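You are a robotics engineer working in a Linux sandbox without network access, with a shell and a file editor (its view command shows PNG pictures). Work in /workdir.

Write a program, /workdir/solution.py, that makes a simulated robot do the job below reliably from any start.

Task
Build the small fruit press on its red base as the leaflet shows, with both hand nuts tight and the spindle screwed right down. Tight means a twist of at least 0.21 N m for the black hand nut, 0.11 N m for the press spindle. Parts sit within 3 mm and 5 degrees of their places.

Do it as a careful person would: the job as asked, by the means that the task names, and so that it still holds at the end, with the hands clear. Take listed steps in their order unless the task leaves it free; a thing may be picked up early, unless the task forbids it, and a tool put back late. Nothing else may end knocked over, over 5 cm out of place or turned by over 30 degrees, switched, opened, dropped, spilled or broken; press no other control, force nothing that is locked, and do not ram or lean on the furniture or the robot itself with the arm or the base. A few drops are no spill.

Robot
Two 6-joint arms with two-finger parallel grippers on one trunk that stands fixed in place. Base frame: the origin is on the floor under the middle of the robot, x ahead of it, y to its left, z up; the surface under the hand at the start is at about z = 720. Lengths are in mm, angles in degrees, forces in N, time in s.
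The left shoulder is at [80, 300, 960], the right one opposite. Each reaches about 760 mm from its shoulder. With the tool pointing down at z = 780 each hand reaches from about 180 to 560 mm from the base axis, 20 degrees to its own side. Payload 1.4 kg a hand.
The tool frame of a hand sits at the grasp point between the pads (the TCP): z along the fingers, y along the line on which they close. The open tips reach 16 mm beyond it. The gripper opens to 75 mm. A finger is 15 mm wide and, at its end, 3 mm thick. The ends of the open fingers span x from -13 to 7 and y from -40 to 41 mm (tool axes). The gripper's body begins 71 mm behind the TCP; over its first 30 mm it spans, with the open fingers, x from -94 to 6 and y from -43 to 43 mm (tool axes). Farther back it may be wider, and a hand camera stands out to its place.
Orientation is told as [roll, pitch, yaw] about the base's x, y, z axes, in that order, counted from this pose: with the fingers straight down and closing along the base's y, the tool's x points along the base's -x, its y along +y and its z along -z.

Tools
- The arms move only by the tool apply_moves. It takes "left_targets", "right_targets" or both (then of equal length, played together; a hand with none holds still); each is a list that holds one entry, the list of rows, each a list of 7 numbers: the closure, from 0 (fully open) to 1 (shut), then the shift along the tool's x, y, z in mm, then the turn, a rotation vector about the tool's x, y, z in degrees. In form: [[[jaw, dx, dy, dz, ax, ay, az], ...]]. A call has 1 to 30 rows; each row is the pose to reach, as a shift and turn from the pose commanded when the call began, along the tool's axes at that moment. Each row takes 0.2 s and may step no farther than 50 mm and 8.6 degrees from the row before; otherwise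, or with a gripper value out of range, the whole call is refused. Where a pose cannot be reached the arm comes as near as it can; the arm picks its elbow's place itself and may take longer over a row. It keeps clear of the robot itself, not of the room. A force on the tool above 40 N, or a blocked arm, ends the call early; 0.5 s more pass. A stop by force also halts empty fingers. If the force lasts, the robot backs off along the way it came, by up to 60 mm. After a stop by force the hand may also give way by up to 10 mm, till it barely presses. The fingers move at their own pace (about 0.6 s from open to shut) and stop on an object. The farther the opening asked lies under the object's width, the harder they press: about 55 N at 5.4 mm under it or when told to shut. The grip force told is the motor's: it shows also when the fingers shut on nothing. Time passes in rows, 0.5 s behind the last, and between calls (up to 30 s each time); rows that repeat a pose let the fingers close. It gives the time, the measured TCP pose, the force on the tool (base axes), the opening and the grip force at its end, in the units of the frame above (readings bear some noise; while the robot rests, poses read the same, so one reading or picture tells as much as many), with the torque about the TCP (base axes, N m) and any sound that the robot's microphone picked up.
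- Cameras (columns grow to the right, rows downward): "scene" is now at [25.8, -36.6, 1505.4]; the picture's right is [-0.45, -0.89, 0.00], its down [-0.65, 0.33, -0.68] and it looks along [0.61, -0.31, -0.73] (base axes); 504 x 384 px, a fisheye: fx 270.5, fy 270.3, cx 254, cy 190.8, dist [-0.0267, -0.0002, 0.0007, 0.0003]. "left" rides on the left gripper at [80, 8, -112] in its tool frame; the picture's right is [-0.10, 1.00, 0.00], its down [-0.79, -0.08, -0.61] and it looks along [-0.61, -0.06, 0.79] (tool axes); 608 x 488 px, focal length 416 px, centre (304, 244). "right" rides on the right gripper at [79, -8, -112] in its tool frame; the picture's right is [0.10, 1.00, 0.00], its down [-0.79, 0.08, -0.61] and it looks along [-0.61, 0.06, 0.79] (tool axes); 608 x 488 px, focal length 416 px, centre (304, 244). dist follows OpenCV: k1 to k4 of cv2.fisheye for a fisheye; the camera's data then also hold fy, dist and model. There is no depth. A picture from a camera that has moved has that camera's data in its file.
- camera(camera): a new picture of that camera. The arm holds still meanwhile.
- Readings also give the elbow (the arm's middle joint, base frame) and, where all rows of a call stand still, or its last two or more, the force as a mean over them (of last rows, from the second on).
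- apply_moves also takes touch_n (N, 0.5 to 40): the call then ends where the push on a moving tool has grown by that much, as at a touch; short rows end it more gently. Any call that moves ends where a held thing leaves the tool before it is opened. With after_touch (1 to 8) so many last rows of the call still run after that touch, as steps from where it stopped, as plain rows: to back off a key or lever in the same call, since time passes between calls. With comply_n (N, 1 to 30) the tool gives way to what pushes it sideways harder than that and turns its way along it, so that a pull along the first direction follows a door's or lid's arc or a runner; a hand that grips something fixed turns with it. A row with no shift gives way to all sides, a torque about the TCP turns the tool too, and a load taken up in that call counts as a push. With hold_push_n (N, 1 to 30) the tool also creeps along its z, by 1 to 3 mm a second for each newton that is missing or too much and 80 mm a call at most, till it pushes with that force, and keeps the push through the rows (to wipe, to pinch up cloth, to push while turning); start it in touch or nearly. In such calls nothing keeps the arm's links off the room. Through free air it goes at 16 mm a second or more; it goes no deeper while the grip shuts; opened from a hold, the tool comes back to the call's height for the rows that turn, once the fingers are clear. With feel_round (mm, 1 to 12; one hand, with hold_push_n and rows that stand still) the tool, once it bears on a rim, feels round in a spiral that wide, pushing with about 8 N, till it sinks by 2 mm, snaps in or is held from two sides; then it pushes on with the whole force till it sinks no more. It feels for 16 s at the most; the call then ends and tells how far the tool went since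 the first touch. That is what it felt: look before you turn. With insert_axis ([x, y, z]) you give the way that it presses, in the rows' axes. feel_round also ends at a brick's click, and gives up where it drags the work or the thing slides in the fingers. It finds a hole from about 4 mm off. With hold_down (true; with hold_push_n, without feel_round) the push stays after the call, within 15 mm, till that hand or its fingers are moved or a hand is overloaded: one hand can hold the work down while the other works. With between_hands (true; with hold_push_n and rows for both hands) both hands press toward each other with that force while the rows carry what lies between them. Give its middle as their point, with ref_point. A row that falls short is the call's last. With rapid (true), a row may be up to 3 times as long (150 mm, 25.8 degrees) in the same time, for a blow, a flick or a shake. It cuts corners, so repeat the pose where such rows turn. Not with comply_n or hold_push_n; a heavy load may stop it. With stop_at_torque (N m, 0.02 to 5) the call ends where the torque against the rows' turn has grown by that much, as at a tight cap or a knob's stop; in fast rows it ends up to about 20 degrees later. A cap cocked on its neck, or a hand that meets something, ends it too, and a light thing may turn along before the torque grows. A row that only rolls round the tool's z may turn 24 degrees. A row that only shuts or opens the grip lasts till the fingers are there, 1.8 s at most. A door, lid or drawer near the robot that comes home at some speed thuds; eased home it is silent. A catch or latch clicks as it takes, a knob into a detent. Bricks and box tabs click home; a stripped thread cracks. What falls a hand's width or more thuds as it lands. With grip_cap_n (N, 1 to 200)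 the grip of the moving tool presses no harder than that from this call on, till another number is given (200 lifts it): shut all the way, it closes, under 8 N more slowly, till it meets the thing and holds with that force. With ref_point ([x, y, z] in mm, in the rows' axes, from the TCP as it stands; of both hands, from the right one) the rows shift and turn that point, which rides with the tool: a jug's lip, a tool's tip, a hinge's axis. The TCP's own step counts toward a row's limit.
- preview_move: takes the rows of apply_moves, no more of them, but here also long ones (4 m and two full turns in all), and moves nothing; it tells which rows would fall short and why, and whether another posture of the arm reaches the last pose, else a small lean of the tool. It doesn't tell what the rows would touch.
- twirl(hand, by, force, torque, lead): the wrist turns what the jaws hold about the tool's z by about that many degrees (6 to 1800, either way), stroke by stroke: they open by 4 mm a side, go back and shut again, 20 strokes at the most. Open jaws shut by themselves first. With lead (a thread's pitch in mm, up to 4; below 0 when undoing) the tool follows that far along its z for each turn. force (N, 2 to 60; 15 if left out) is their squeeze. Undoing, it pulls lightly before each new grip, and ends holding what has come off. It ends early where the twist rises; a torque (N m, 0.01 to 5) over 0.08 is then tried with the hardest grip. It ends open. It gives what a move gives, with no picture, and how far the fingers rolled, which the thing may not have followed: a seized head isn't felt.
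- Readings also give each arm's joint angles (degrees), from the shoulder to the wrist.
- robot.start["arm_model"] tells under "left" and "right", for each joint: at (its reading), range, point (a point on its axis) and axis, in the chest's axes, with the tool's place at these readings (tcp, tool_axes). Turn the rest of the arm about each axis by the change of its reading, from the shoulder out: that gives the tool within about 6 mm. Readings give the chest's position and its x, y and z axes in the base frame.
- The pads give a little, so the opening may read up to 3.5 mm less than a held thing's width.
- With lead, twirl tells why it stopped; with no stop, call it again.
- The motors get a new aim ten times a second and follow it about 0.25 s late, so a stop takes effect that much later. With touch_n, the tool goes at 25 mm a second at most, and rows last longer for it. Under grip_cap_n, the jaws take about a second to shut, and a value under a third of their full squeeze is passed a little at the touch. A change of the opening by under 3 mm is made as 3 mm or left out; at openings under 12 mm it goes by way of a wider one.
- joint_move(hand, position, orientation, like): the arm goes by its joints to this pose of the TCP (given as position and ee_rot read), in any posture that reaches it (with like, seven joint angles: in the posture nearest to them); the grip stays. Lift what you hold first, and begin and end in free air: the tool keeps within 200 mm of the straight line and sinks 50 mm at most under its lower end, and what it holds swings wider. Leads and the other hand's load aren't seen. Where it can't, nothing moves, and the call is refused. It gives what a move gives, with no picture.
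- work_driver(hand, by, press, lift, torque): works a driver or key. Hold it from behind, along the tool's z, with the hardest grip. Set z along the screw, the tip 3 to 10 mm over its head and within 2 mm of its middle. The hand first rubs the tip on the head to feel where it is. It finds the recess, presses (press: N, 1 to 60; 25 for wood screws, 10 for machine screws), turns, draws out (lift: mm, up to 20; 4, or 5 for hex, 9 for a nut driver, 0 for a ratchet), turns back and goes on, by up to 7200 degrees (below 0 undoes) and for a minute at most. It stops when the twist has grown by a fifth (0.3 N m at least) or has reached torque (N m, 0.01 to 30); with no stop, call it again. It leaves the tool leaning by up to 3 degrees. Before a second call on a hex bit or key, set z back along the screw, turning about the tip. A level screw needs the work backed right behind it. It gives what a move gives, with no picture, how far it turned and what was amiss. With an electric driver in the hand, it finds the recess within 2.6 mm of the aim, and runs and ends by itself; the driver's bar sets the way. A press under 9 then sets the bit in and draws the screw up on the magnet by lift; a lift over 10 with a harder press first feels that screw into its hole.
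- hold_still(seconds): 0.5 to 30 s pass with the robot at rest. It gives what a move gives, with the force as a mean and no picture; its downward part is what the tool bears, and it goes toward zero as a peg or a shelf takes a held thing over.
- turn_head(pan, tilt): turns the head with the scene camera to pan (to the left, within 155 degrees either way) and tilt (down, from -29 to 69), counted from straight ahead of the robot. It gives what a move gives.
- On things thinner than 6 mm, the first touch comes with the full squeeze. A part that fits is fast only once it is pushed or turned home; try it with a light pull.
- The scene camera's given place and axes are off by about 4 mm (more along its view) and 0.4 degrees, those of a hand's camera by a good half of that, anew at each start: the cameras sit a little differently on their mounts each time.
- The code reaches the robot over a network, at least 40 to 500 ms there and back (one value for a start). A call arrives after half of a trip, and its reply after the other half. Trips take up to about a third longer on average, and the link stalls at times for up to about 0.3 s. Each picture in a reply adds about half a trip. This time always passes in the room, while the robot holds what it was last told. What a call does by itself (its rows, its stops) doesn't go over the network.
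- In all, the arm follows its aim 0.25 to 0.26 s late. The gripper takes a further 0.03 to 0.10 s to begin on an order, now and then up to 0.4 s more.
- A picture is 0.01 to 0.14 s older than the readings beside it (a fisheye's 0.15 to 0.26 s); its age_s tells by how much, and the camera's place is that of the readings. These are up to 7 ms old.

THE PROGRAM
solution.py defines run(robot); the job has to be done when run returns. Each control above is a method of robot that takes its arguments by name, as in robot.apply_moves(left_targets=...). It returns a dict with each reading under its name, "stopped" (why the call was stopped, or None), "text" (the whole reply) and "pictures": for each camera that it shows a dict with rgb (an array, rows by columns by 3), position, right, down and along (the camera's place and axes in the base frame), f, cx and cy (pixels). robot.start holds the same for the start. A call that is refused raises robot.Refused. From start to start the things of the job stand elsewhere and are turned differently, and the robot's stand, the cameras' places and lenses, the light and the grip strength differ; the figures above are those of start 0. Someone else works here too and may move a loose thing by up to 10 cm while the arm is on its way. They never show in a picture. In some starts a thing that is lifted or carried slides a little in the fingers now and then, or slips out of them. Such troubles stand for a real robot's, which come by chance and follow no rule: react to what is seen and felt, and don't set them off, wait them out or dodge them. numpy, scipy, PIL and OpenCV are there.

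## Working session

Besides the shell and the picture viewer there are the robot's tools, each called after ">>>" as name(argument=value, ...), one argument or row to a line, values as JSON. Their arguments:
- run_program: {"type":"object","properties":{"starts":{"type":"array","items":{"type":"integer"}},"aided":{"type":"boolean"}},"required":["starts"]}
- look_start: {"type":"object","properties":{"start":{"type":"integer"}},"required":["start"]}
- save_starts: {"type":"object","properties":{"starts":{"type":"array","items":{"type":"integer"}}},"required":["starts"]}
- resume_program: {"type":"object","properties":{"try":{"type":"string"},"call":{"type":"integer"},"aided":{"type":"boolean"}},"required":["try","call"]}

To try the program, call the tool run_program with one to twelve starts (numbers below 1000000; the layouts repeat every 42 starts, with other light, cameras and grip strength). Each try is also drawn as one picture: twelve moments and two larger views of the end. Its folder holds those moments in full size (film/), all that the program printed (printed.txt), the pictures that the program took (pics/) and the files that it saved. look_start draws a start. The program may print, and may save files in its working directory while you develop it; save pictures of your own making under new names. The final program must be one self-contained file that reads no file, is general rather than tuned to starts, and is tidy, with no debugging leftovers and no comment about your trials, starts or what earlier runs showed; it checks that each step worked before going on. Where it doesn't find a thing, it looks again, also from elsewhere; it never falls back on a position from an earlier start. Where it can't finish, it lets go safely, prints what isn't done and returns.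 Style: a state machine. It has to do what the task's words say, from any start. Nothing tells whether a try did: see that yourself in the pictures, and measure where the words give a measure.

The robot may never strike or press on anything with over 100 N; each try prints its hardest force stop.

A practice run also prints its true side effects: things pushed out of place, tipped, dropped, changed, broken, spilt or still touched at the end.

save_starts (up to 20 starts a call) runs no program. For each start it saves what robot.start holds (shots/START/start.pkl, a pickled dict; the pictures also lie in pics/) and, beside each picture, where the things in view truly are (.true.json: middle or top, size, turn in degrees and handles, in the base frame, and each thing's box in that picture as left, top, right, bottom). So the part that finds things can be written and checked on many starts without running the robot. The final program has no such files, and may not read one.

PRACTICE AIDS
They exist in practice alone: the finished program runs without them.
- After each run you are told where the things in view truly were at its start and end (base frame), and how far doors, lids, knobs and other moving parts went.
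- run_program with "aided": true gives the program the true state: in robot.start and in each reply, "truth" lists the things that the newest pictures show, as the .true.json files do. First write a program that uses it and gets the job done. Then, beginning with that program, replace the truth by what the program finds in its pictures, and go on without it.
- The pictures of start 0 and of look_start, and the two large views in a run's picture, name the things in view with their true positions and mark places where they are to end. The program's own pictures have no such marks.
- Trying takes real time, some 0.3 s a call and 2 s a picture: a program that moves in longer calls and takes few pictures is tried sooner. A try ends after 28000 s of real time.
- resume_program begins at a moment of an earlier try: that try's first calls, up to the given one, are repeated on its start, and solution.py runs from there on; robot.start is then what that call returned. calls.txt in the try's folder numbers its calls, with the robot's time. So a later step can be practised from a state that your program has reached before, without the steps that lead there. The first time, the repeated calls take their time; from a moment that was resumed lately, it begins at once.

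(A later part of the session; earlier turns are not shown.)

```bash
cd /workdir; cat src/d_view.py src/e_chain.py
```

```text
# ---------------------------------------------------------------- finding shapes in pictures

EDGE_STRENGTH = 0.035
BINS = 16


class View:
    """One picture with its lens."""

    def __init__(self, picture):
        self.rgb = cv2.GaussianBlur(np.asarray(picture["rgb"], np.float32), (0, 0), 0.6)
        self.height, self.width = self.rgb.shape[:2]
        self.focal = np.array([picture["f"], picture.get("fy", picture["f"])])
        self.centre = np.array([picture["cx"], picture["cy"]]) - 0.5
        self.bend = picture["dist"] if picture.get("model") == "fisheye" else None
        axes = np.array([picture[key] for key in ("right", "down", "along")], float).T
        self.told = pose(picture["position"], Rotation.from_matrix(axes).as_matrix())
        self.floor = 0.2 * float(self.rgb.mean())
        self.maps = {}

    def project(self, points):
        flat = points[..., :2] / np.maximum(points[..., 2:], 1.0)
        if self.bend is not None:
            r = np.maximum(np.linalg.norm(flat, axis=-1, keepdims=True), 1e-9)
            angle = np.arctan(r)
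            flat = flat / r * angle * (1 + sum(k * angle ** (2 * i + 2) for i, k in enumerate(self.bend)))
        return flat * self.focal + self.centre

    def within(self, pixels, border=3):
        return ((pixels > border) & (pixels < (self.width - 1 - border, self.height - 1 - border))).all(-1)

    def colours(self, pixels):
        pixels = np.asarray(pixels, np.float32)
        grid = pixels.reshape(len(pixels), -1, 2)
        found = cv2.remap(self.rgb, grid, None, cv2.INTER_LINEAR, borderMode=cv2.BORDER_REPLICATE)
        return found.reshape(pixels.shape[:-1] + (3,))

    def edge_map(self, tint, sector):
        """How much each pixel looks like an edge of this tint whose normal lies in this sector."""
        key = (tuple(tint), sector if tint.any() else sector % (BINS // 2))
        if "slopes" not in self.maps:
            level = cv2.GaussianBlur(self.rgb.mean(2), (0, 0), 2)[..., None] + self.floor
            self.maps["slopes"] = [cv2.Sobel(self.rgb, cv2.CV_32F, 1 - i, i) / 8 / level for i in (0, 1)]
        if key not in self.maps:
            gx, gy = self.maps["slopes"]
            c, s = compass(sector * 360.0 / BINS)[:2].astype(np.float32)
            across, along = gx * c + gy * s, gy * c - gx * s
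            if tint.any():
                across, along = across @ tint.astype(np.float32), np.abs(along @ tint.astype(np.float32))
            else:
                across, along = np.linalg.norm(across, axis=2), np.linalg.norm(along, axis=2)
            clean = np.maximum(across - 1.5 * along, 0)
            self.maps[key] = cv2.GaussianBlur(clean / (clean + 2 * EDGE_STRENGTH), (0, 0), 1.0)
        return self.maps[key]


class Trace:
    """The visible edge samples of a shape in a view.

    The shape's frame and those of the screens, (shape, frame, margin), are in the camera's frame.
    """

    def __init__(self, view, shape, frame, screens=(), border=3):
        self.view = view
        eye = inv(frame)[:3, 3]
        points, sides = shape.seen_from(eye)
        placed = carry(frame, points)
        pixels = view.project(placed)
        along = view.project(carry(frame, points + 0.5 * shape.tangents)) - pixels
        scale = 0.5 * view.focal[0] / np.linalg.norm(placed, axis=1)
        keep = (placed[:, 2] > 20) & view.within(pixels, border) & (np.linalg.norm(along, axis=1) > 0.2 * scale)
        keep[keep] = ~shape.hides(points[keep], eye)
        for screen, where, margin in screens:
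            back = inv(where)
            keep[keep] = ~screen.hides(carry(back, placed[keep]), back[:3, 3], margin)
        normals = unit(along)[:, ::-1] * (1, -1)
        own = view.project(carry(frame, points + 0.5 * sides)) - pixels
        normals *= np.where((own * normals).sum(1) < 0, -1, 1)[:, None]
        self.index = np.flatnonzero(keep)
        self.points, self.pixels, self.normals = points[keep], pixels[keep], normals[keep]
        self.tints = shape.tints[keep]

    def offsets(self, frame):
        """How far each sample moves along its normal when the shape goes to this frame."""
        return ((self.view.project(carry(frame, self.points)) - self.pixels) * self.normals).sum(1)

    def scan(self, reach):
        """Finds the edges that cross each sample's normal."""
        steps = np.arange(-np.ceil(reach) - 1.0, np.ceil(reach) + 1.01, 0.5)
        if not len(self.points):
            self.places = self.strengths = np.zeros((0, 1))
            return
        line = self.pixels[:, None] + steps[:, None] * self.normals[:, None]
        beside = (self.normals[:, ::-1] * (1, -1))[:, None]
        profile = sum(self.view.colours(line + k * beside) for k in (-1.5, -0.5, 0.5, 1.5)) / 4
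        slope = profile[:, 2:] - profile[:, :-2]
        slope[:, 1:-1] = (slope[:, :-2] + 2 * slope[:, 1:-1] + slope[:, 2:]) / 4
        signed = self.tints.any(1)[:, None]
        slope = np.where(signed, (slope * self.tints[:, None]).sum(2), np.linalg.norm(slope, axis=2))
        before, here, after = slope[:, :-2], slope[:, 1:-1], slope[:, 2:]
        peak = (here > before) & (here >= after) & (here > 0)
        self.places = steps[2:-2] + 0.25 * (before - after) / np.minimum(before - 2 * here + after, -1e-6) * peak
        self.strengths = peak * here / (profile[:, 2:-2].mean(2) + self.view.floor)

    def match(self, offsets, spread):
        """The likeliest edge for each sample, and the weight it deserves."""
        merit = self.strengths / (self.strengths + 4 * EDGE_STRENGTH)
        best = (merit * np.exp(-0.5 * ((self.places - offsets[:, None]) / spread) ** 2)).argmax(1)
        rows = np.arange(len(best))
        places, strengths = self.places[rows, best], self.strengths[rows, best]
        weights = np.clip(strengths / EDGE_STRENGTH - 0.4, 0, 1)
        return places, weights * np.maximum(1 - ((places - offsets) / (2.5 * spread)) ** 2, 0) ** 2

    def votes(self, reach):
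        """The mean edge response for every shift of the samples by up to reach pixels."""
        total = np.zeros((2 * reach + 1, 2 * reach + 1), np.float32)
        sectors = np.round(np.arctan2(self.normals[:, 1], self.normals[:, 0]) * BINS / (2 * np.pi)).astype(int)
        for (u, v), tint, sector in zip(np.round(self.pixels).astype(int), self.tints, sectors % BINS):
            left, top = max(u - reach, 0), max(v - reach, 0)
            part = self.view.edge_map(tint, sector)[top:max(v + reach + 1, 0), left:max(u + reach + 1, 0)]
            left, top = left - u + reach, top - v + reach
            total[top:top + part.shape[0], left:left + part.shape[1]] += part
        return total / max(len(self.pixels), 1)


class Fit:
    """Adjusts parameters, under a Gaussian prior about zero, till shapes lie on a view's edges.

    scene(parameters) gives the shapes' frames in the camera's frame; the shapes hide each other.
    """

    def __init__(self, view, shapes, scene, sigma, screens=(), start=None):
        self.view, self.shapes, self.scene, self.screens = view, shapes, scene, list(screens)
        self.sigma = np.asarray(sigma, float)
        self.x = np.zeros(len(self.sigma)) if start is None else np.array(start, float)
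        self.covariance = np.diag(self.sigma ** 2)
        self.found = self.expected = np.zeros(len(shapes))

    def traces(self, border=3):
        frames = self.scene(self.x)
        bodies = [(shape, frame, -0.25) for shape, frame in zip(self.shapes, frames)]
        return [Trace(self.view, shape, frame, bodies[:i] + bodies[i + 1:] + self.screens, border)
                for i, (shape, frame, _) in enumerate(bodies)]

    def slopes(self, measure):
        here = measure(self.x)
        return here, np.array([(measure(self.x + 0.01 * e) - here) / 0.01 for e in np.eye(len(self.x))]).T

    def step(self, slopes, misses, weights):
        normal = slopes.T @ (slopes * weights[:, None]) + np.diag(self.sigma ** -2)
        self.covariance = np.linalg.inv(normal)
        self.x = self.x + self.covariance @ (slopes.T @ (weights * misses) - self.x / self.sigma ** 2)

    def search(self, reach, starts=None, which=0):
        """Slides one shape over the picture from each start and moves it to the best place."""
        best = (-1.0, self.x, None, None)
        for start in [self.x] if starts is None else starts:
            self.x = np.array(start, float)
            trace = self.traces()[which]
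            if len(trace.points) >= 8:
                votes = trace.votes(reach)
                v, u = np.unravel_index(votes.argmax(), votes.shape)
                if votes[v, u] > best[0]:
                    best = (float(votes[v, u]), self.x, trace, np.array([u, v]) - reach)
        score, self.x, trace, shift = best
        if trace is not None:
            goal = (trace.pixels + shift).ravel()
            for _ in range(3):
                here, slopes = self.slopes(
                    lambda x: self.view.project(carry(self.scene(x)[which], trace.points)).ravel())
                self.step(slopes, goal - here, np.full(len(goal), 10.0 / len(goal)))
        return score

    def refine(self, spreads=(3.0, 1.5, 0.8, 0.6)):
        for spread in spreads:
            traces = self.traces()
            for trace in traces:
                trace.scan(2.5 * spread + 1)

            def measure(x):
                return np.concatenate([t.offsets(frame) for t, frame in zip(traces, self.scene(x))])

            for _ in range(4):
                pairs = [t.match(t.offsets(frame), spread) for t, frame in zip(traces, self.scene(self.x))]
                places, weights = (np.concatenate(column) for column in zip(*pairs))
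                here, slopes = self.slopes(measure)
                self.step(slopes, places - here, weights / (2 * spread) ** 2)
        self.found = np.array([(weights > 0.3).sum() for _, weights in pairs])
        self.expected = np.array([len(weights) for _, weights in pairs])
        return self

    @property
    def share(self):
        """For each shape, the part of its visible samples that lie on edges."""
        return self.found / np.maximum(self.expected, 1)


# ---------------------------------------------------------------- arm kinematics and calibration

LEVER = np.array([1, 1, 1, 200, 200, 200.0])


class Chain:
    """An arm's kinematics as its motors tell them. Works on stacks of joint vectors."""

    def __init__(self, start, side):
        model = start["arm_model"][side]
        chest = pose(start["chest position"], Rotation.from_matrix(np.transpose(start["chest axes"])).as_matrix())
        real = np.linalg.norm(model["axis"], axis=1) > 0.5
        self.rest = np.array(model["at"])[real]
        self.low, self.high = (np.array(model["range"])[real] + (1, -1)).T
        self.points = carry(chest, np.array(model["point"])[real])
        self.axes = unit(np.array(model["axis"])[real] @ chest[:3, :3].T)
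        self.tool = chest @ pose(model["tcp"], Rotation.from_matrix(np.transpose(model["tool_axes"])).as_matrix())

    def links(self, joints):
        """The tool's frames, and the joints' axes and points."""
        angles = np.radians(np.atleast_2d(joints) - self.rest)[..., None, None]
        frame = np.tile(np.eye(4), (len(angles), 1, 1))
        axes, points = [], []
        for i, (axis, point) in enumerate(zip(self.axes, self.points)):
            axes.append(frame[:, :3, :3] @ axis)
            points.append(frame[:, :3, :3] @ point + frame[:, :3, 3])
            spin = np.zeros((4, 4))
            spin[:3, :3] = np.cross(np.eye(3), axis)
            spin[:3, 3] = np.cross(point, axis)
            frame = frame @ (np.eye(4) + np.sin(angles[:, i]) * spin + (1 - np.cos(angles[:, i])) * (spin @ spin))
        return frame @ self.tool, np.stack(axes, 1), np.stack(points, 1)

    def forward(self, joints):
        frames = self.links(joints)[0]
        return frames if np.ndim(joints) > 1 else frames[0]

    def solve(self, frames, seed):
        """The joints nearest to the seed for each frame, and by how much they miss it."""
        goals = np.reshape(frames, (-1, 4, 4))
        joints = np.array(np.broadcast_to(seed, (len(goals), 6)), float)
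        miss = np.full(len(goals), np.inf)
        for _ in range(30):
            busy = np.flatnonzero(miss > 0.01)
            if not len(busy):
                break
            tool, axes, points = self.links(joints[busy])
            turn = Rotation.from_matrix(goals[busy, :3, :3] @ tool[:, :3, :3].transpose(0, 2, 1)).as_rotvec()
            error = np.hstack([goals[busy, :3, 3] - tool[:, :3, 3], turn]) * LEVER
            miss[busy] = np.linalg.norm(error, axis=1)
            rates = np.concatenate([np.cross(axes, tool[:, None, :3, 3] - points), axes], 2) * LEVER
            step = np.linalg.solve(rates @ rates.transpose(0, 2, 1) + 25 * np.eye(6), rates @ error[..., None])
            step = np.degrees(step[..., 0])
            step /= np.maximum(np.abs(step).max(1, keepdims=True) / 25, 1)
            joints[busy] = np.clip(joints[busy] + step, self.low, self.high)
        return (joints, miss) if np.ndim(frames) > 2 else (joints[0], miss[0])

    def slack(self, joints):
        """How many degrees the tightest joint has left; a stretched elbow counts as tight."""
        return (np.minimum(joints - self.low, self.high - joints) - (3, 3, 20, 3, 3, 3)).min(-1)

    def weight(self, joints):
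        """The rough torque of the arm's own weight on each joint."""
        tool, axes, points = self.links(joints)
        hand = tool[:, :3, 3] + tool[:, :3, :3] @ (-40, 0, -100)
        masses = [(1.4, (points[:, 1] + points[:, 2]) / 2), (1.0, (points[:, 2] + points[:, 3]) / 2),
                  (0.45, points[:, 4]), (0.4, points[:, 5]), (0.75, hand)]
        torque = np.zeros((len(tool), 6))
        for link, (mass, place) in enumerate(masses, 2):
            levers = np.cross(place[:, None] - points[:, :link], -Z)
            torque[:, :link] += 0.00981 * mass * (axes[:, :link] * levers).sum(2)
        return torque


class Calibration:
    """Where the hand and its camera truly are, learnt from pictures of the press's base.

    Parameters: joint offsets, joint scale errors, sag under weight, the arm's footing, the hand's seat.
    """

    SIGMA = np.r_[1.5, 1.5, 1.5, 3, 3, 3, [0.3] * 6, 0.01, 0.08, 0.2, 0.3, 0.2, 0.01, 8, 8, 5, 0.8, 0.8, 0.5,
                  1, 1, 1, 0.2, 0.2, 0.2]
    SCATTER = np.array([0.4, 0.4, 0.4, 0.07, 0.07, 0.07])

    def __init__(self, chain, mount):
        self.chain, self.mount = chain, mount
        self.x = np.zeros(len(self.SIGMA))
        self.covariance = np.diag(self.SIGMA ** 2)
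        self.sightings = []

    def bends(self, joints, x):
        sag = self.chain.weight(joints) - (0, 8.5, 5.6, 0.5, 0, 0)
        return x[:6] + x[6:12] * np.radians(joints - self.chain.rest) + x[12:18] * sag

    def footing(self, x):
        return pose(self.chain.points[0]) @ twist(x[18:24]) @ pose(-self.chain.points[0])

    def true(self, joints, x=None):
        """The tool's true frames for joints as they are read."""
        x = self.x if x is None else x
        frames = self.footing(x) @ self.chain.forward(joints + self.bends(np.atleast_2d(joints), x)) @ twist(x[24:])
        return frames if np.ndim(joints) > 1 else frames[0]

    def joints(self, frames, seed):
        """The joints to be read when the tool truly is at these frames, and the misses."""
        goals = inv(self.footing(self.x)) @ np.reshape(frames, (-1, 4, 4)) @ inv(twist(self.x[24:]))
        bent, miss = self.chain.solve(goals, seed)
        joints = bent - self.bends(bent - self.bends(bent, self.x), self.x)
        return (joints, miss) if np.ndim(frames) > 2 else (joints[0], miss[0])

    def misses(self, joints, cameras, x):
        off = np.linalg.inv(cameras) @ self.true(joints, x) @ self.mount
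        return np.hstack([off[:, :3, 3], Rotation.from_matrix(off[:, :3, :3]).as_rotvec(degrees=True)])

    def doubt(self, joints):
        """For each joint vector, the standard deviations of the camera's pose, as a twist in its own frame."""
        joints = np.atleast_2d(joints)
        cameras = self.true(joints) @ self.mount
        slopes = np.stack([self.misses(joints, cameras, x) for x in self.x + 0.01 * np.eye(len(self.x))], 2) / 0.01
        return np.sqrt((slopes @ self.covariance * slopes).sum(2) + self.SCATTER ** 2)

    def learn(self, joints, camera, covariance):
        """Adds a measured camera pose and fits the parameters anew."""
        weight = np.linalg.cholesky(np.linalg.inv(covariance + np.diag(self.SCATTER ** 2))).T
        self.sightings.append((joints, camera, weight))
        joints, cameras, weights = (np.array(column) for column in zip(*self.sightings))

        def weighed(x):
            return (weights @ self.misses(joints, cameras, x)[..., None])[..., 0]

        for turn in range(3):
            here = weighed(self.x)
            trust = np.repeat(1 / np.sqrt(1 + (turn > 0) * (here ** 2).sum(1) / 16), 6)
            slopes = np.array([weighed(x) - here for x in self.x + 0.01 * np.eye(len(self.x))]) / 0.01
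            slopes = slopes.reshape(len(self.x), -1) * trust
            self.covariance = np.linalg.inv(slopes @ slopes.T + np.diag(self.SIGMA ** -2))
            self.x = self.x - self.covariance @ (slopes @ (trust * here.ravel()) + self.x / self.SIGMA ** 2)


class Friction:
    """How far each joint's command must lead the joint: a droop, and a drag in the way it moves."""

    def __init__(self):
        self.state = np.c_[np.zeros(6), (0.28, 0.3, 0.15, 0.2, 0.3, 0.2)]
        self.covariance = np.tile(np.diag([0.3, 0.1]) ** 2, (6, 1, 1))

    def bounded(self, lead):
        droop, drag = self.state.T
        return np.clip(lead, droop - drag, droop + drag)

    def lead(self, lead, step):
        """The lead that a step of the joints calls for, given the lead before it."""
        droop, drag = self.state.T
        return lead + (droop + drag * np.sign(step) - lead) * np.minimum(np.abs(step) / 0.12, 1)

    def learn(self, lead, step):
        """Takes in the lead seen after a move through free air that ended with this step."""
        self.covariance += np.diag([0.07, 0.015]) ** 2
        for joint in np.flatnonzero(np.abs(step) > 0.15):
            slope = np.array([1, np.sign(step[joint])])
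            spread = self.covariance[joint] @ slope
            gain = spread / (slope @ spread + 0.13 ** 2)
            self.state[joint] += gain * np.clip(lead[joint] - slope @ self.state[joint], -1.2, 1.2)
            self.covariance[joint] -= np.outer(gain, spread)
        self.state[:, 1] = np.clip(self.state[:, 1], 0.05, 0.8)
```

```bash
cd /workdir; cat src/f_arm.py
```

```text
# ---------------------------------------------------------------- the room as far as it is known, and the arms

GEAR_PLAY = 0.1


class Trouble(Exception):
    """A step did not go as it should."""


class Stopped(Trouble):
    """A move ended early."""


class Thing:
    def __init__(self, name, shape, frame):
        self.name, self.shape, self.frame = name, shape, frame
        self.built = False


class Room:
    """The things found so far. Whatever lies beyond the kit's area counts as occupied."""

    def __init__(self, base):
        self.base = base
        body = Shape()
        body.box(np.eye(4), 122, 400, TABLE, 930)
        for y in (300, -300):
            body.drum(65, y, 65, 930, 1000)
        self.things = [base, Thing("robot", body, np.eye(4))]
        self.far, self.right, self.left = base.frame[0, 3] + 200, base.frame[1, 3] - 400, base.frame[1, 3] + 400

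    def named(self, name):
        return [thing for thing in self.things if thing.name == name]

    def clearance(self, points, ignore=()):
        flat = points.reshape(-1, 3)
        x, y, z = flat.T
        least = np.maximum(np.minimum(self.far - x, np.minimum(self.left - y, y - self.right)), z - TABLE - 240)
        least = np.minimum(np.maximum(least, 260 - x), z - TABLE)
        for thing in self.things:
            if thing not in ignore:
                least = np.minimum(least, thing.shape.distance(carry(inv(thing.frame), flat), 90.0))
        return least.reshape(points.shape[:-1])


def heading(yaw, tilt):
    """The tool's orientation: leaning forward by tilt, with forward turned left by yaw."""
    return rot(Z * yaw) @ rot(-Y * tilt) @ DOWNWARD


def between(a, b, shares):
    """Frames on the straight way from a to b."""
    turn = rotvec(inv(a) @ b)
    return np.array([pose(a[:3, 3] + s * (b[:3, 3] - a[:3, 3]), a[:3, :3] @ rot(s * turn)) for s in shares])


def eased(count):
    """Shares of a way that takes count rows at full pace, with a gentle start and end."""
    pace = np.r_[0.5, np.ones(count - 1), 0.4, 0.1] if count > 1 else np.ones(1)
    return np.cumsum(pace) / pace.sum()


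def apart(a, b):
    step = untwist(inv(a) @ b)
    return np.linalg.norm(step[:3]), np.linalg.norm(step[3:])


def hand_balls(opening):
    """Balls (x, y, z, radius) that stand for the hand in collision checks, in the tool's frame."""
    balls = []
    for finger in finger_sections(opening):
        for near, far, count in zip(finger, finger[1:], (5, 3, 2)):
            for share in np.arange(count) / count:
                ring = near + share * (far - near)
                steps = np.linspace(0, 1, 3 if count == 5 else 6)[:, None]
                for a, b in ((0, 3), (1, 2)):
                    balls += [(*point, 0.08 * max(-point[2] - 5, 0)) for point in ring[a] + steps * (ring[b] - ring[a])]
    balls += [(x, y, -78, 16) for x in np.linspace(-80, -6, 5) for y in np.linspace(-33, 33, 5)]
    balls += [(-44, 0, -115, 40), (-44, 0, -150, 40), (0, 0, -130, 18), (30, 0, -130, 18), (58, 0, -125, 18),
              (84, 0, -118, 20)]
    return np.array(balls)


class Arm:
    """One arm. Its joints are the motors' readings; its frames are true ones."""

    def __init__(self, robot, side, room):
        self.robot, self.side, self.room = robot, side, room
        self.chain = Chain(robot.start, side)
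        self.joints, self.slop = self.chain.rest, 0.0
        self.note(robot.start)
        self.told_mount = inv(self.chain.forward(self.joints)) @ View(robot.start["pictures"][side]).told
        self.calibration = Calibration(self.chain, self.told_mount)
        self.friction = Friction()
        self.wanted = self.command = self.joints
        self.bias = np.eye(4)
        self.closure = 0.0
        self.load = self.in_hand = None

    def note(self, reply):
        rotation = Rotation.from_euler("xyz", reply[self.side + "_ee_rot"], degrees=True).as_matrix() @ DOWNWARD
        self.locate(pose(reply[self.side + "_position"], rotation), np.delete(reply[self.side + "_joint angles"], 2))
        self.opening = reply[self.side + "_opening"]
        self.force = np.array(reply[self.side + "_wrist_force"])
        self.moment = np.array(reply[self.side + "_moment"])

    def locate(self, read, seed):
        """Takes in a read pose. The first joint's link trails its motor within the gear's play."""
        joints = self.chain.solve(read, seed)[0]
        self.slop = np.clip(joints[0] - self.joints[0], -GEAR_PLAY, GEAR_PLAY)
        joints[0] -= self.slop
        self.joints = joints

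    def frame_at(self, joints):
        return self.bias @ self.calibration.true(joints)

    @property
    def tool(self):
        return self.frame_at(self.joints)

    @property
    def eye(self):
        return self.tool @ self.calibration.mount

    def look(self):
        view = View(self.robot.camera(camera=self.side)["pictures"][self.side])
        self.locate(view.told @ inv(self.told_mount), self.joints)
        return view

    def bearing(self, point):
        """The direction from the shoulder to a point."""
        x, y = (point - self.chain.points[0])[:2]
        return np.degrees(np.arctan2(y, x))

    def reach(self, frames):
        """The joints for each frame, and the degrees they have to spare (negative if out of reach)."""
        joints, miss = self.calibration.joints(frames, self.chain.rest)
        return joints, np.where(miss < 0.2, self.chain.slack(joints), -99.0)

    def clearance(self, joints, opening=None, ignore=(), laden=True):
        """For each joint vector, how far the hand, the forearm and the load stay from the room's things."""
        joints = np.atleast_2d(joints)
        balls = hand_balls(self.opening if opening is None else opening)
        if self.load and laden:
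            skin = carry(self.in_hand, self.load.shape.points)
            balls = np.vstack([balls, np.c_[skin, np.abs(self.load.shape.radii)]])
        tools, pivots = self.calibration.true(joints), self.chain.links(joints)[2]
        points = balls[:, :3] @ tools[:, :3, :3].transpose(0, 2, 1) + tools[:, None, :3, 3]
        forearm = pivots[:, 3:4] + np.linspace(0, 0.6, 4)[:, None] * (pivots[:, 2:3] - pivots[:, 3:4])
        points = np.concatenate([points, forearm, pivots[:, 4:]], 1)
        radii = np.r_[balls[:, 3], [45.0] * 6]
        return (self.room.clearance(points, (self.load, *ignore)) - radii).min(1)

    def column(self, frame, lowest=0.0):
        """Of the frames straight over this one, the lowest that is well clear of the room, else the best in reach."""
        rises = lowest + np.arange(0, 150, 10.0)
        frames = np.array([shifted(frame, rise * Z) for rise in rises])
        joints, slack = self.reach(frames)
        count = max(np.cumprod(slack > 3).sum(), 1)
        room, rises = self.clearance(joints[:count]), rises[:count]
        return frames[np.where(room >= 25, 1000 - rises, room + 0.08 * rises).argmax()]

    def send(self, commands, **options):
        """Runs one row for each joint command. Raises Trouble if the arm is stopped."""
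        for first in range(0, len(commands), 20):
            chunk = np.array(commands[first:first + 20])
            back = inv(self.chain.forward(self.command))
            rows = [[self.closure, *untwist(back @ frame).tolist()] for frame in self.chain.forward(chunk)]
            reply = self.robot.apply_moves(**{self.side + "_targets": [rows]}, **options)
            self.note(reply)
            self.command = chunk[-1]
            if reply["stopped"] or "out of reach" in reply["text"]:
                self.wanted, self.command = self.joints, self.joints + np.eye(6)[0] * self.slop
                LOG('STOP', reply["stopped"], [l for l in reply["text"].split('\n') if 'reach' in l])
                raise Stopped(f"the {self.side} arm was stopped: {reply['stopped'] or 'out of reach'}")

    def follow(self, path, free=True, **options):
        """Leads the joints along a path: in free air from where they are, else from where they should be."""
        last = self.joints if free else self.wanted
        lead, commands, run = self.friction.bounded(self.command - last), [], np.zeros(6)
        for joints in path:
            lead = self.friction.lead(lead, joints - last)
            run = np.where(run * (joints - last) < 0, 0, run) + joints - last
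            commands.append(joints + lead)
            last = joints
        self.wanted = last
        self.send(commands, **options)
        if free:
            self.friction.learn(self.command - self.joints, run)

    def path_through(self, frames):
        path, miss = self.calibration.joints(inv(self.bias) @ np.asarray(frames), self.joints)
        if miss.max() > 10:
            raise Trouble(f"the {self.side} arm can't reach there")
        return path

    def go(self, goal, pace=22.0, free=True):
        """Goes straight to the goal, by at most pace mm a row."""
        start = self.tool if free else self.frame_at(self.wanted)
        shift, turn = apart(start, goal)
        count = int(max(shift / pace, turn / 6.0)) + 1
        self.follow(self.path_through(between(start, goal, eased(count))), free)

    def settle(self, goal, within=0.6, pace=22.0):
        """Goes to the goal through free air and corrects what is left over."""
        for _ in range(4):
            self.go(goal, pace)
            if np.abs((self.tool - goal)[:3, 3] * (1, 1, 0.6)).max() < within:
                break

    def route(self, goal):
        """A joint path to the goal by two corners, which are moved about till it keeps clear of the room."""
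        start = self.joints
        ends = self.clearance([start, goal])

        def rated(detour):
            corners = [start, *np.clip(detour + (start, goal), self.chain.low + 4, self.chain.high - 4), goal]
            path = np.vstack([np.linspace(a, b, int(np.abs((b - a) * (1, 1, 1, .5, .5, .4)).max() / 1.5) + 2)
                              for a, b in zip(corners, corners[1:])])
            places = self.chain.forward(path)[:, :3, 3]
            gone = np.r_[0, np.cumsum(np.linalg.norm(np.diff(places, axis=0), axis=1))]
            wanted = np.minimum(25, np.minimum(ends[0] + 0.15 * gone, ends[1] + 0.15 * (gone[-1] - gone)) - 2)
            return (self.clearance(path) - np.minimum(wanted, 0.75 * wanted)).min(), detour, path

        lifts = [np.array([0, -1.0, 0, 0.5, 0, 0]) * k for k in (0, 7, 14, 24)] + [np.array([0, -22, 12, 8, 0, 0.0])]
        detours = sorted(map(np.array, itertools.product(lifts, lifts)), key=lambda pair: np.abs(pair).sum())
        best, dice = rated(detours[0]), np.random.default_rng(0)
        for turn in range(1, 150):
            if best[0] >= 0:
                break
            nudge = dice.normal(0, dice.choice((3, 10)), (2, 6)) * (dice.random((2, 1)) < 0.7)
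            best = max(best, rated(detours[turn] if turn < len(detours) else best[1] + nudge), key=lambda way: way[0])
        LOG('  route', turn, best[0], ends)
        if best[0] < -8:
            raise Trouble(f"no clear way for the {self.side} arm")
        return best[2]

    def travel(self, goal):
        """Goes to the goal frame by a clear way."""
        joints, slack = self.reach(goal)
        if slack < -8:
            raise Trouble(f"the {self.side} arm can't reach there")
        path = self.route(joints)
        frames = self.chain.forward(path)
        steps = np.array([apart(a, b) for a, b in zip(frames, frames[1:])]) / ((32 if self.load else 38), 7.0)
        gone = np.r_[0, np.cumsum(steps.max(1) + 1e-9)]
        marks = eased(int(gone[-1]) + 1) * gone[-1]
        self.bias = np.eye(4)
        self.follow(np.array([np.interp(marks, gone, column) for column in path.T]).T)

    def set_opening(self, opening, **options):
        """Moves the fingers, with the arm at ease where it is."""
        self.closure = float(np.clip(1 - opening / 75.0, 0, 1))
        self.follow([self.joints] * 3, **options)

    def viewpoint(self, point, yaw, tilt, distance):
        """The tool's frame from which the camera sees the point, beside the fingers, at this distance."""
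        spot = self.calibration.mount[:3, 3] + distance * unit(np.array([-0.38, 0, 1]))
        rotation = heading(self.bearing(point) + yaw, tilt)
        return pose(point - rotation @ spot, rotation)

    def screens(self, ignore=()):
        """Everything that may hide something from the hand's camera."""
        back, hand = inv(self.eye), inv(self.calibration.mount)
        found = [(make_gripper(self.opening), hand, 1.5)]
        return found + [(thing.shape, hand @ self.in_hand if thing is self.load else back @ thing.frame, 1.5)
                        for thing in self.room.things if thing not in ignore]

    def park(self):
        outward = np.sign(self.chain.points[0, 1])
        self.travel(pose((240, outward * 480, TABLE + 310), heading(outward * 45, 10)))

    def find_mount(self, view):
        """Where the camera sits on the hand, from the fingers' outline, and the share of it that was seen."""
        mount = self.told_mount
        fit = Fit(view, [make_fingers(self.opening)], lambda x: [inv(mount @ twist(x))], [2, 2, 3, 0.2, 0.2, 0.2])
        fit.search(20)
        fit.refine((4, 2, 1, 0.6))
        LOG('mount', fit.x, fit.share)
        return fit.x, fit.share[0]

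    def sight_base(self, view):
        """Measures the camera's pose from the base in the view, and from the crossbar once that is on.

        An empty hand that sees enough of it learns from that for good.
        """
        marks = [self.room.base] + [thing for thing in self.room.named("crossbar") if thing.built]
        eye, doubt = self.eye, self.calibration.doubt(self.joints)[0]
        fit = Fit(view, [mark.shape for mark in marks], lambda x: [inv(eye @ twist(x)) @ mark.frame for mark in marks],
                  3 * doubt, self.screens(marks))
        if doubt[3:].max() > 0.4:
            fit.search(70, [(0, 0, 0, 0, 0, roll) for roll in doubt[5] * np.linspace(-2, 2, 5)])
            fit.refine((5, 3))
        fit.refine()
        LOG('  base', self.side, fit.x, fit.found, fit.share)
        if fit.found.sum() < max(20, 0.65 * fit.expected.sum()):
            return False
        if not self.load and fit.found[0] >= 60:
            self.calibration.learn(self.joints, eye @ twist(fit.x), 4 * fit.covariance)
        self.bias = eye @ twist(fit.x) @ inv(self.calibration.true(self.joints) @ self.calibration.mount)
        return True

    def calibrate(self):
        """Looks at the base from the places of which the calibration knows least."""
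        centre = self.room.base.frame[:3, 3] + 60 * Z
        frames = np.array([self.viewpoint(centre, yaw, tilt, distance) for yaw in range(-80, 81, 20)
                           for tilt in (5, 15, 25, 35, 45) for distance in (230, 270, 320, 380, 430)])
        joints, slack = self.reach(frames)
        merit = np.where((slack > 8) & (self.clearance(joints) > 35), 0.0, -np.inf)
        choice, mounts = (merit - np.abs(joints - self.chain.rest).sum(1) + 3 * self.clearance(joints)).argmax(), []
        for _ in range(16):
            self.travel(frames[choice])
            view = self.look()
            if not mounts:
                offset, share = self.find_mount(view)
                if share > 0.8:
                    mounts.append(offset)
                    self.calibration.mount = self.told_mount @ twist(offset)
            if mounts:
                self.sight_base(view)
            if len(self.calibration.sightings) == 10:
                return
            merit[choice] = -np.inf
            choice = (merit + np.linalg.norm(self.calibration.doubt(joints) / Calibration.SCATTER, axis=1)).argmax()
        raise Trouble(f"the {self.side} hand's camera did not find the base")
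```

```bash
cd /workdir; cat src/g_plan.py src/h_hand.py src/i_screw.py
```

```text
# ---------------------------------------------------------------- ways to hold the parts

HALVES = (0, 180)
ROUND = tuple(range(0, 360, 12))
APPROACH_PLAY = 12.0
FINGERTIP = np.array([1.0, 0, 15.5])


class Grip:
    """The fingertips go depth beyond a point of the part and close along the part's y, turned by yaw.

    They let go by opening spare more than the width. Steep tilts and long levers are worth avoiding.
    """

    def __init__(self, point, depth, yaw, width, spare, tilt):
        rotation = heading(yaw, tilt)
        self.frame = pose(np.asarray(point, float) - rotation @ (FINGERTIP - depth * Z), rotation)
        self.tilt, self.width, self.spare = tilt, width, spare
        self.cost = 0.06 * tilt + 0.04 * point[2] + 0.25 * max(tilt + point[2] / 2 - 68, 0)


class Kind:
    """A sort of part: its shape, the turns that leave it the same, and its grips.

    It is lifted straight by lift where it is taken, and lowered straight by drop to its seat.
    If it misses the seat's opening by more than play, it comes to rest rim above the seat.
    """

    def __init__(self, shape, turns, holds, lift, drop, rim, play):
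        self.shape, self.turns, self.lift, self.drop, self.rim, self.play = shape, turns, lift, drop, rim, play
        self.grips = [Grip(*hold, tilt) for hold in holds for tilt in range(0, 55, 5)]


STAVE_HOLDS = [((0, 0, 92), 8, 0, 31, 4), ((0, 0, 72), 9, 0, 31, 4), ((0, 0, 86), 9, 90, 12, 6), ((0, 0, 72), 9, 90, 12, 6)]
KINDS = {
    "stave": Kind(make_stave(), HALVES, STAVE_HOLDS, 70, 100, 22.3, (1.4, 0.3)),
    "hoop": Kind(make_hoop(), ROUND, [((0, 68.6, 11), 0, yaw, 16, 6) for yaw in HALVES], 30, 40, 13, (2.5, 2.5)),
    "plunger": Kind(make_plunger(), ROUND, [((0, 0, 116), 8, 0, 28, 10)], 30, 115, 23, (2, 2)),
    "cap": Kind(make_cap(), ROUND, [((0, 0, 7), 3, 0, 30, 10)], 25, 25, 9.7, (1, 1)),
    "crossbar": Kind(make_bar(), HALVES, [((0, 0, 9), 4, 0, 34, 10)], 30, 40, 26.4, (0.5, 0.5)),
    "nut": Kind(make_nut(), ROUND, [((0, 0, 13), 6, 0, 32, 10)], 25, 25, 9.2, (1, 1)),
    "spindle": Kind(make_spindle(), HALVES, [((0, 0, HANDLE), 8, 0, 28, 10)], 40, 40, 24.5, (0.5, 0.5)),
}


def rate_holds(arm, frames, grips, rise, ignore, extra=0.0):
    """How well the arm can hold the part at each frame with each grip, there and raised by rise."""
    merits = np.full((len(frames), len(grips)), -np.inf)
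    tools = np.array([[frame @ grip.frame for grip in grips] for frame in frames])
    facing = wrap(np.degrees(np.arctan2(-tools[..., 0, 1], tools[..., 1, 1])) - arm.bearing(frames[0][:3, 3]))
    rows, columns = np.nonzero(np.abs(facing) < 112)
    joints, slack = arm.reach(tools[rows, columns])
    slack = np.minimum(slack, arm.reach(pose(rise * Z) @ tools[rows, columns])[1])
    openings, costs = np.array([(grip.width + grip.spare + extra, grip.cost) for grip in grips])[columns].T
    for opening in set(openings[slack > 3]):
        some = (slack > 3) & (openings == opening)
        room = arm.clearance(joints[some], opening, ignore, laden=False)
        merits[rows[some], columns[some]] = (0.7 * np.minimum(room, 8) + 3 * np.minimum(room - 2, 0) - costs[some]
                                             + 0.3 * np.minimum(slack[some], 18)
                                             - 0.015 * np.abs(facing[rows[some], columns[some]]))
    return merits


def spun(frame, turns):
    return [frame @ upright(0, 0, 0, turn) for turn in turns]


class Plan:
    """Which arm takes a thing by which grip, how the thing is turned for that, its seat, and how far
    the arm can turn it clockwise there."""

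    def __init__(self, merit, arm, thing, grip, turn, seat, sweep):
        self.merit, self.arm, self.thing, self.grip = merit, arm, thing, grip
        self.turn, self.seat, self.sweep = turn, seat, sweep


def rate_picks(arm, thing):
    kind = KINDS[thing.name]
    return rate_holds(arm, spun(thing.frame, kind.turns), kind.grips, kind.lift, [thing], APPROACH_PLAY)


def rate_places(arm, thing, seats, ignore=()):
    kind = KINDS[thing.name]
    merits = rate_holds(arm, seats, kind.grips, kind.drop, [thing, *ignore])
    return seats, merits, np.zeros(merits.shape)


def rate_turns(arm, thing, seat):
    """Rates the thing's turns on a thread by how far the arm can go on turning it from each."""
    kind, point = KINDS[thing.name], seat[:3, 3]
    seats = spun(upright(*point, arm.bearing(point)), range(80, -81, -10))
    possible = rate_holds(arm, seats, kind.grips, kind.drop, [thing]) > -9
    sweeps = 10.0 * np.array([np.cumprod(possible[first:], 0).sum(0) - 1 for first in range(len(seats))])
    return seats, np.where(sweeps >= 60, 0.1 * sweeps - [grip.cost for grip in kind.grips], -np.inf), sweeps


def best_plan(arm, thing, picks, seats, places, sweeps):
    kind = KINDS[thing.name]
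    total = picks.max(0) + places.max(0)
    grip = total.argmax()
    seat = places[:, grip].argmax()
    return Plan(total[grip], arm, thing, kind.grips[grip], kind.turns[picks[:, grip].argmax()], seats[seat],
                sweeps[seat, grip])


def best_of(plans):
    return max(plans, key=lambda plan: plan.merit)


def plan_move(arms, thing, rate):
    """The best way for one of the arms to bring the thing to one of the places that rate(arm) tells."""
    return best_of(best_plan(arm, thing, rate_picks(arm, thing), *rate(arm)) for arm in arms)


def plan_relay(arms, thing, rate, spots):
    """The best way to bring the thing to one of the spots, from which an arm can take it further."""
    plans = []
    for spot in spots:
        plan = plan_move(arms, thing, lambda arm: rate_places(arm, thing, spun(spot, KINDS[thing.name].turns)))
        here, thing.frame = thing.frame, plan.seat
        plan.merit = min(plan.merit, plan_move(arms, thing, rate).merit)
        thing.frame = here
        plans.append(plan)
    return best_of(plans)


def plan_staves(arms, staves, pockets):
    """Shares out the staves among the pockets, which are filled in the given order; a plan for each pocket."""
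    room, kind = arms[0].room, KINDS["stave"]
    picks = [[rate_picks(arm, stave) for arm in arms] for stave in staves]
    present, table = list(room.things), []
    for pocket in pockets:
        places = [rate_places(arm, staves[0], spun(pocket, HALVES), staves) for arm in arms]
        table.append([best_of(best_plan(arm, stave, pick, *place) for arm, pick, place in zip(arms, own, places))
                      for stave, own in zip(staves, picks)])
        room.things.append(Thing("stave", kind.shape, pocket))
    room.things[:] = present
    merits = np.maximum([[plan.merit for plan in row] for row in table], -1000)
    return [table[i][j] for i, j in zip(*linear_sum_assignment(merits, maximize=True))]


# ---------------------------------------------------------------- taking and placing

def fit_thing(arm, view, thing, sigma, reach=0):
    """Fits a thing that stands in the room; reach is how many pixels from its known place it is sought."""
    placed = inv(arm.eye) @ thing.frame
    fit = Fit(view, [thing.shape], lambda x: [placed @ twist(x)], sigma, arm.screens([thing]))
    if reach:
        fit.search(reach)
        fit.refine((3, 2))
    fit.refine()
    LOG('  fit', thing.name, fit.x, fit.found, fit.share)
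    SHOW(thing.name, view, fit)
    return fit


def update(arm, view, thing, sigma, reach=0):
    fit = fit_thing(arm, view, thing, sigma, reach)
    if fit.found[0] < 15 or fit.share[0] < 0.65:
        raise Trouble(f"the {thing.name} is not where it was")
    thing.frame = thing.frame @ twist(fit.x)


def look_at_load(arm, view):
    """Measures how the load lies in the hand."""
    hand, held = inv(arm.calibration.mount), arm.as_taken
    fit = Fit(view, [arm.load.shape], lambda x: [hand @ twist(x) @ held], [1.5, 0.4, 1.5, 0.3, 1.5, 0.25], arm.screens([arm.load]))
    fit.refine((5, 3, 2, 1.2, 0.8, 0.6))
    LOG('  load', arm.load.name, fit.x, fit.found, fit.share, 'sd', np.sqrt(np.diag(fit.covariance)), 'op', arm.opening)
    SHOW('load', view, fit)
    arm.in_hand = twist(fit.x) @ held


def take(plan):
    arm, thing, grip = plan.arm, plan.thing, plan.grip
    thing.frame = thing.frame @ upright(0, 0, 0, plan.turn)
    arm.set_opening(grip.width + grip.spare + APPROACH_PLAY)
    backs = np.array([thing.frame @ grip.frame @ pose((0, 0, -back)) for back in (110, 90, 70, 50)])
    joints, slack = arm.reach(backs)
    arm.travel(backs[((slack > 2) & (arm.clearance(joints) > 8)).argmax()])
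    update(arm, arm.look(), thing, [10, 10, 1.5, 0.7, 0.7, 3], 25)
    arm.go(thing.frame @ grip.frame @ pose((0, 0, -38)))
    update(arm, arm.look(), thing, [2, 2, 1, 0.5, 0.5, 1])
    arm.settle(thing.frame @ grip.frame, 1.0, 12)
    error = untwist(inv(arm.tool) @ thing.frame @ grip.frame)
    LOG('  grasp err', untwist(inv(thing.frame @ grip.frame) @ arm.tool))
    arm.set_opening(0)
    LOG('  opening', arm.opening)
    arm.load = thing
    arm.in_hand = arm.as_taken = twist(error * (1, 0, 1, 0, 1, 0)) @ inv(grip.frame)
    arm.go(arm.column(arm.tool, 30), 10)
    LOG('  lifted', arm.tool[:3, 3], arm.opening, arm.force)


def offset_from(arm, seat):
    """Where the load is, in its seat's axes."""
    return untwist(inv(seat) @ arm.tool @ arm.in_hand)


def holding_at(arm, seat, offset):
    return seat @ pose(offset) @ inv(arm.in_hand)


def hover(arm, seat, height):
    """Brings the load to this height over its seat, and lines it up by the camera."""
    low = holding_at(arm, seat, height * Z)
    top = arm.column(low, 6)
    arm.travel(top)
    rise = height + top[2, 3] - low[2, 3]
    while True:
        view = arm.look()
        look_at_load(arm, view)
        arm.sight_base(view)
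        LOG('  hover', rise, offset_from(arm, seat))
        if rise < height + 25:
            break
        arm.settle(holding_at(arm, seat, rise * Z), 1.2)
        rise = height + 6
        arm.go(holding_at(arm, seat, rise * Z), 7)


class Opening:
    """Where an opening may lie about its supposed place, given the landings that missed it."""

    MARKS = np.linspace(-4, 4, 41)

    def __init__(self, play):
        self.play = play
        self.odds = (2 + self.MARKS[:, None] ** 2 + self.MARKS ** 2) ** -2.5

    def hits(self, places, axis, blur):
        return 1 / (1 + np.exp((np.abs(np.subtract.outer(places, self.MARKS)) - self.play[axis]) / blur))

    def aim(self):
        chance = self.hits(self.MARKS, 0, 0.3) @ self.odds @ self.hits(self.MARKS, 1, 0.3)
        return self.MARKS[list(np.unravel_index(chance.argmax(), chance.shape))]

    def missed(self, place):
        self.odds *= 1 - 0.9 * np.outer(self.hits(place[0], 0, 0.18), self.hits(place[1], 1, 0.18))


def wanted_height(arm, seat):
    return (inv(seat) @ arm.frame_at(arm.wanted) @ arm.in_hand)[2, 3]


def peck(arm, seat, place, rim):
    """Lifts the load just clear of the rim and sets it down lightly at this place."""
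    for _ in range(3):
        arm.go(holding_at(arm, seat, (*place, rim + 7)), 7)
        if abs(offset_from(arm, seat)[2] - rim - 7) < 3:
            break
    arm.follow(arm.path_through([holding_at(arm, seat, (*place, rim + rise)) for rise in (5, 2.5, 0, -2.5, -5, -7)]), False)
    return offset_from(arm, seat)


def rock_in(arm, seat, across, way, rim):
    """Sets the load down leaning, so that one corner dips into the opening, slides it along the seat's y
    till that corner meets the wall, and rights it."""
    marks = (0, 4, 12, 16)
    steps = np.array([np.interp(np.arange(17), marks, values)
                      for values in ((-3, -3, 11, 0.5), (7, -3.5, -7, -15), (3, 3, 3, 0))]).T
    frames = [seat @ pose((across, way * along, rim + rise), rot(-X * way * lean)) @ inv(arm.in_hand)
              for along, rise, lean in steps]
    for _ in range(3):
        arm.go(frames[0], 7)
        if np.abs(offset_from(arm, seat)[:3] - (across, -3 * way, rim + 7)).max() < 1.8:
            break
    LOG('  start', offset_from(arm, seat))
    arm.follow(arm.path_through(frames[1:]), False)
    return offset_from(arm, seat)


def press(arm, seat, depth=7.0):
    """Lowers the load, as it lies, till it bears on its seat. Tells how high it stays."""
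    arm.go(shifted(arm.frame_at(arm.wanted), -Z * (depth + wanted_height(arm, seat))), 4, free=False)
    LOG('  pressed', offset_from(arm, seat), arm.force)
    return offset_from(arm, seat)[2]


def insert(arm, seat):
    """Tries the load on its seat's opening till it sinks in, and presses it home."""
    kind = KINDS[arm.load.name]
    opening, correction, levels = Opening(kind.play), np.zeros(2), [kind.rim]
    for _ in range(24):
        aim = opening.aim()
        landing = peck(arm, seat, aim + correction, kind.rim)
        LOG('  peck', aim, correction, landing, arm.force)
        caught = landing[2] < np.median(levels) - 1.0
        if caught and press(arm, seat) < 3.5:
            return
        levels.append(landing[2])
        opening.missed(landing)
        correction += 0.6 * np.clip(aim - landing[:2], -3, 3)
        if caught or len(levels) % 6 == 0:
            arm.go(holding_at(arm, seat, (kind.rim + 8) * Z), 7, free=False)
            look_at_load(arm, arm.look())
    raise Trouble(f"the {arm.load.name} does not go in")


def insert_stave(arm, seat):
    """Rocks the stave into its pocket, from either side in turn, and presses it down."""
    rim = KINDS["stave"].rim
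    for attempt, across in enumerate((0, 0, 0, 0.9, -0.9, -0.9, 0.9, 0, 1.8, -1.8, -1.8, 1.8)):
        landing = rock_in(arm, seat, across, (-1) ** attempt, rim)
        LOG('  rock', attempt, landing, arm.force)
        if landing[2] < rim - 5 and press(arm, seat) < rim - 10:
            return
        arm.go(holding_at(arm, seat, (rim + 7) * Z), 5, free=False)
        look_at_load(arm, arm.look())
    raise Trouble("the stave does not go in")


def release(arm, grip):
    thing = arm.load
    thing.frame = arm.tool @ arm.in_hand
    arm.load = None
    arm.set_opening(grip.width + grip.spare)
    arm.go(arm.tool @ pose((0, 0, -45)), 10)


# ---------------------------------------------------------------- screwing

NUT_PITCH = 1.5
NUT_TWIST = 0.42


def swing(arm, seat, held, height, start, end, free, **options):
    """Swings the hand about the seat's axis, where a part at this height lies in it as held tells."""
    shares = eased(int(abs(end - start) / 7.7) + 1)
    frames = [seat @ upright(0, 0, height, start + share * (end - start)) @ inv(held) for share in shares]
    arm.follow(arm.path_through(frames), free, **options)


def start_thread(arm, seat, sweep):
    """Sets the load on its thread, turns it under a light push, and tries with a light pull if it has taken."""
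    kind = KINDS[arm.load.name]
    opening = Opening(kind.play)
    for _ in range(8):
        aim = opening.aim()
        axis = seat @ pose((*aim, 0))
        arm.settle(holding_at(arm, axis, (kind.rim + 6) * Z), 0.5, 7)
        arm.go(holding_at(arm, axis, (kind.rim - 12) * Z), 3, free=False)
        landing = offset_from(arm, seat)
        LOG('  landed', aim, landing, arm.force)
        swing(arm, axis, arm.in_hand, kind.rim - 12, 0, -sweep, False)
        low = offset_from(arm, seat)
        arm.go(holding_at(arm, axis @ upright(0, 0, 0, -sweep), (kind.rim + 12) * Z), 4, free=False)
        LOG('  turned', low, 'pulled', offset_from(arm, seat), arm.force)
        if offset_from(arm, seat)[2] < low[2] + 6:
            arm.go(holding_at(arm, axis @ upright(0, 0, 0, -sweep), low[2] * Z), 4, free=False)
            return
        opening.missed(landing)
        swing(arm, axis, arm.in_hand, kind.rim + 12, -sweep, 0, True)
        look_at_load(arm, arm.look())
    raise Trouble(f"the {arm.load.name} does not take its thread")


def gauge(arm, thing, seat, yaws=(0,)):
    """Looks how high the thing stands on its thread, and how it is turned."""
    view = arm.look()
    arm.sight_base(view)
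    placed = inv(arm.eye) @ upright(*seat[:2, 3], thing.frame[2, 3], yaw_of(thing.frame))
    fit = Fit(view, [thing.shape], lambda x: [placed @ upright(*x)], [1, 1, 3, 90], arm.screens([thing]))
    if len(yaws) > 1:
        fit.search(14, [(0, 0, 0, yaw) for yaw in yaws])
    fit.refine((4, 2.5, 1.5, 0.8, 0.6))
    LOG('  gauge', thing.name, fit.x, fit.found, fit.share, 'h', (arm.eye @ fit.scene(fit.x)[0])[2, 3] - seat[2, 3])
    SHOW(thing.name, view, fit)
    if fit.found[0] < 15 or fit.share[0] < 0.55:
        raise Trouble(f"the {thing.name} is not on its thread")
    thing.frame = arm.eye @ fit.scene(fit.x)[0]
    return thing.frame[2, 3] - seat[2, 3]


def tighten(arm, seat, held, height):
    """Turns on in small steps for as long as the nut resists. Tells if it is tight."""
    arm.set_opening(0, grip_cap_n=200)
    start = offset = yaw_of(inv(seat) @ arm.tool @ held)
    twists = [0.0]
    while offset > start - 24 and (len(twists) < 3 or twists[-1] > 0.2):
        swing(arm, seat, held, height, offset, offset - 3, False)
        offset -= 3
        twists.append(arm.moment[2])
        LOG('  twist', start - offset, start - yaw_of(inv(seat) @ arm.tool @ held), arm.moment)
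        if min(twists[-2:]) > NUT_TWIST:
            return True
    return False


def run_nut_down(plan):
    """Turns a nut that has taken its thread stroke by stroke, till it is tight."""
    arm, nut, seat, grip = plan.arm, plan.thing, plan.seat, plan.grip
    held, height = inv(grip.frame), nut.frame[2, 3] - seat[2, 3]
    for stroke in range(40):
        arm.set_opening(grip.width + grip.spare)
        swing(arm, seat, held, height, yaw_of(inv(seat) @ arm.tool @ held), 0, True)
        if stroke % 4 == 0:
            nut.frame = seat @ pose(height * Z)
            height = gauge(arm, nut, seat)
        arm.set_opening(0, grip_cap_n=22)
        try:
            swing(arm, seat, held, height, 0, -plan.sweep, False, stop_at_torque=0.25)
            resists = height < -0.5
        except Stopped:
            resists = True
        turn = -yaw_of(inv(seat) @ arm.tool @ held)
        height = max(height - NUT_PITCH * turn / 360, -1)
        LOG('  stroke', stroke, turn, height, arm.moment, arm.opening)
        if resists and height < 2 and tighten(arm, seat, held, height):
            nut.frame = seat
            arm.set_opening(grip.width + grip.spare)
            return
    raise Trouble("the nut does not get tight")
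```

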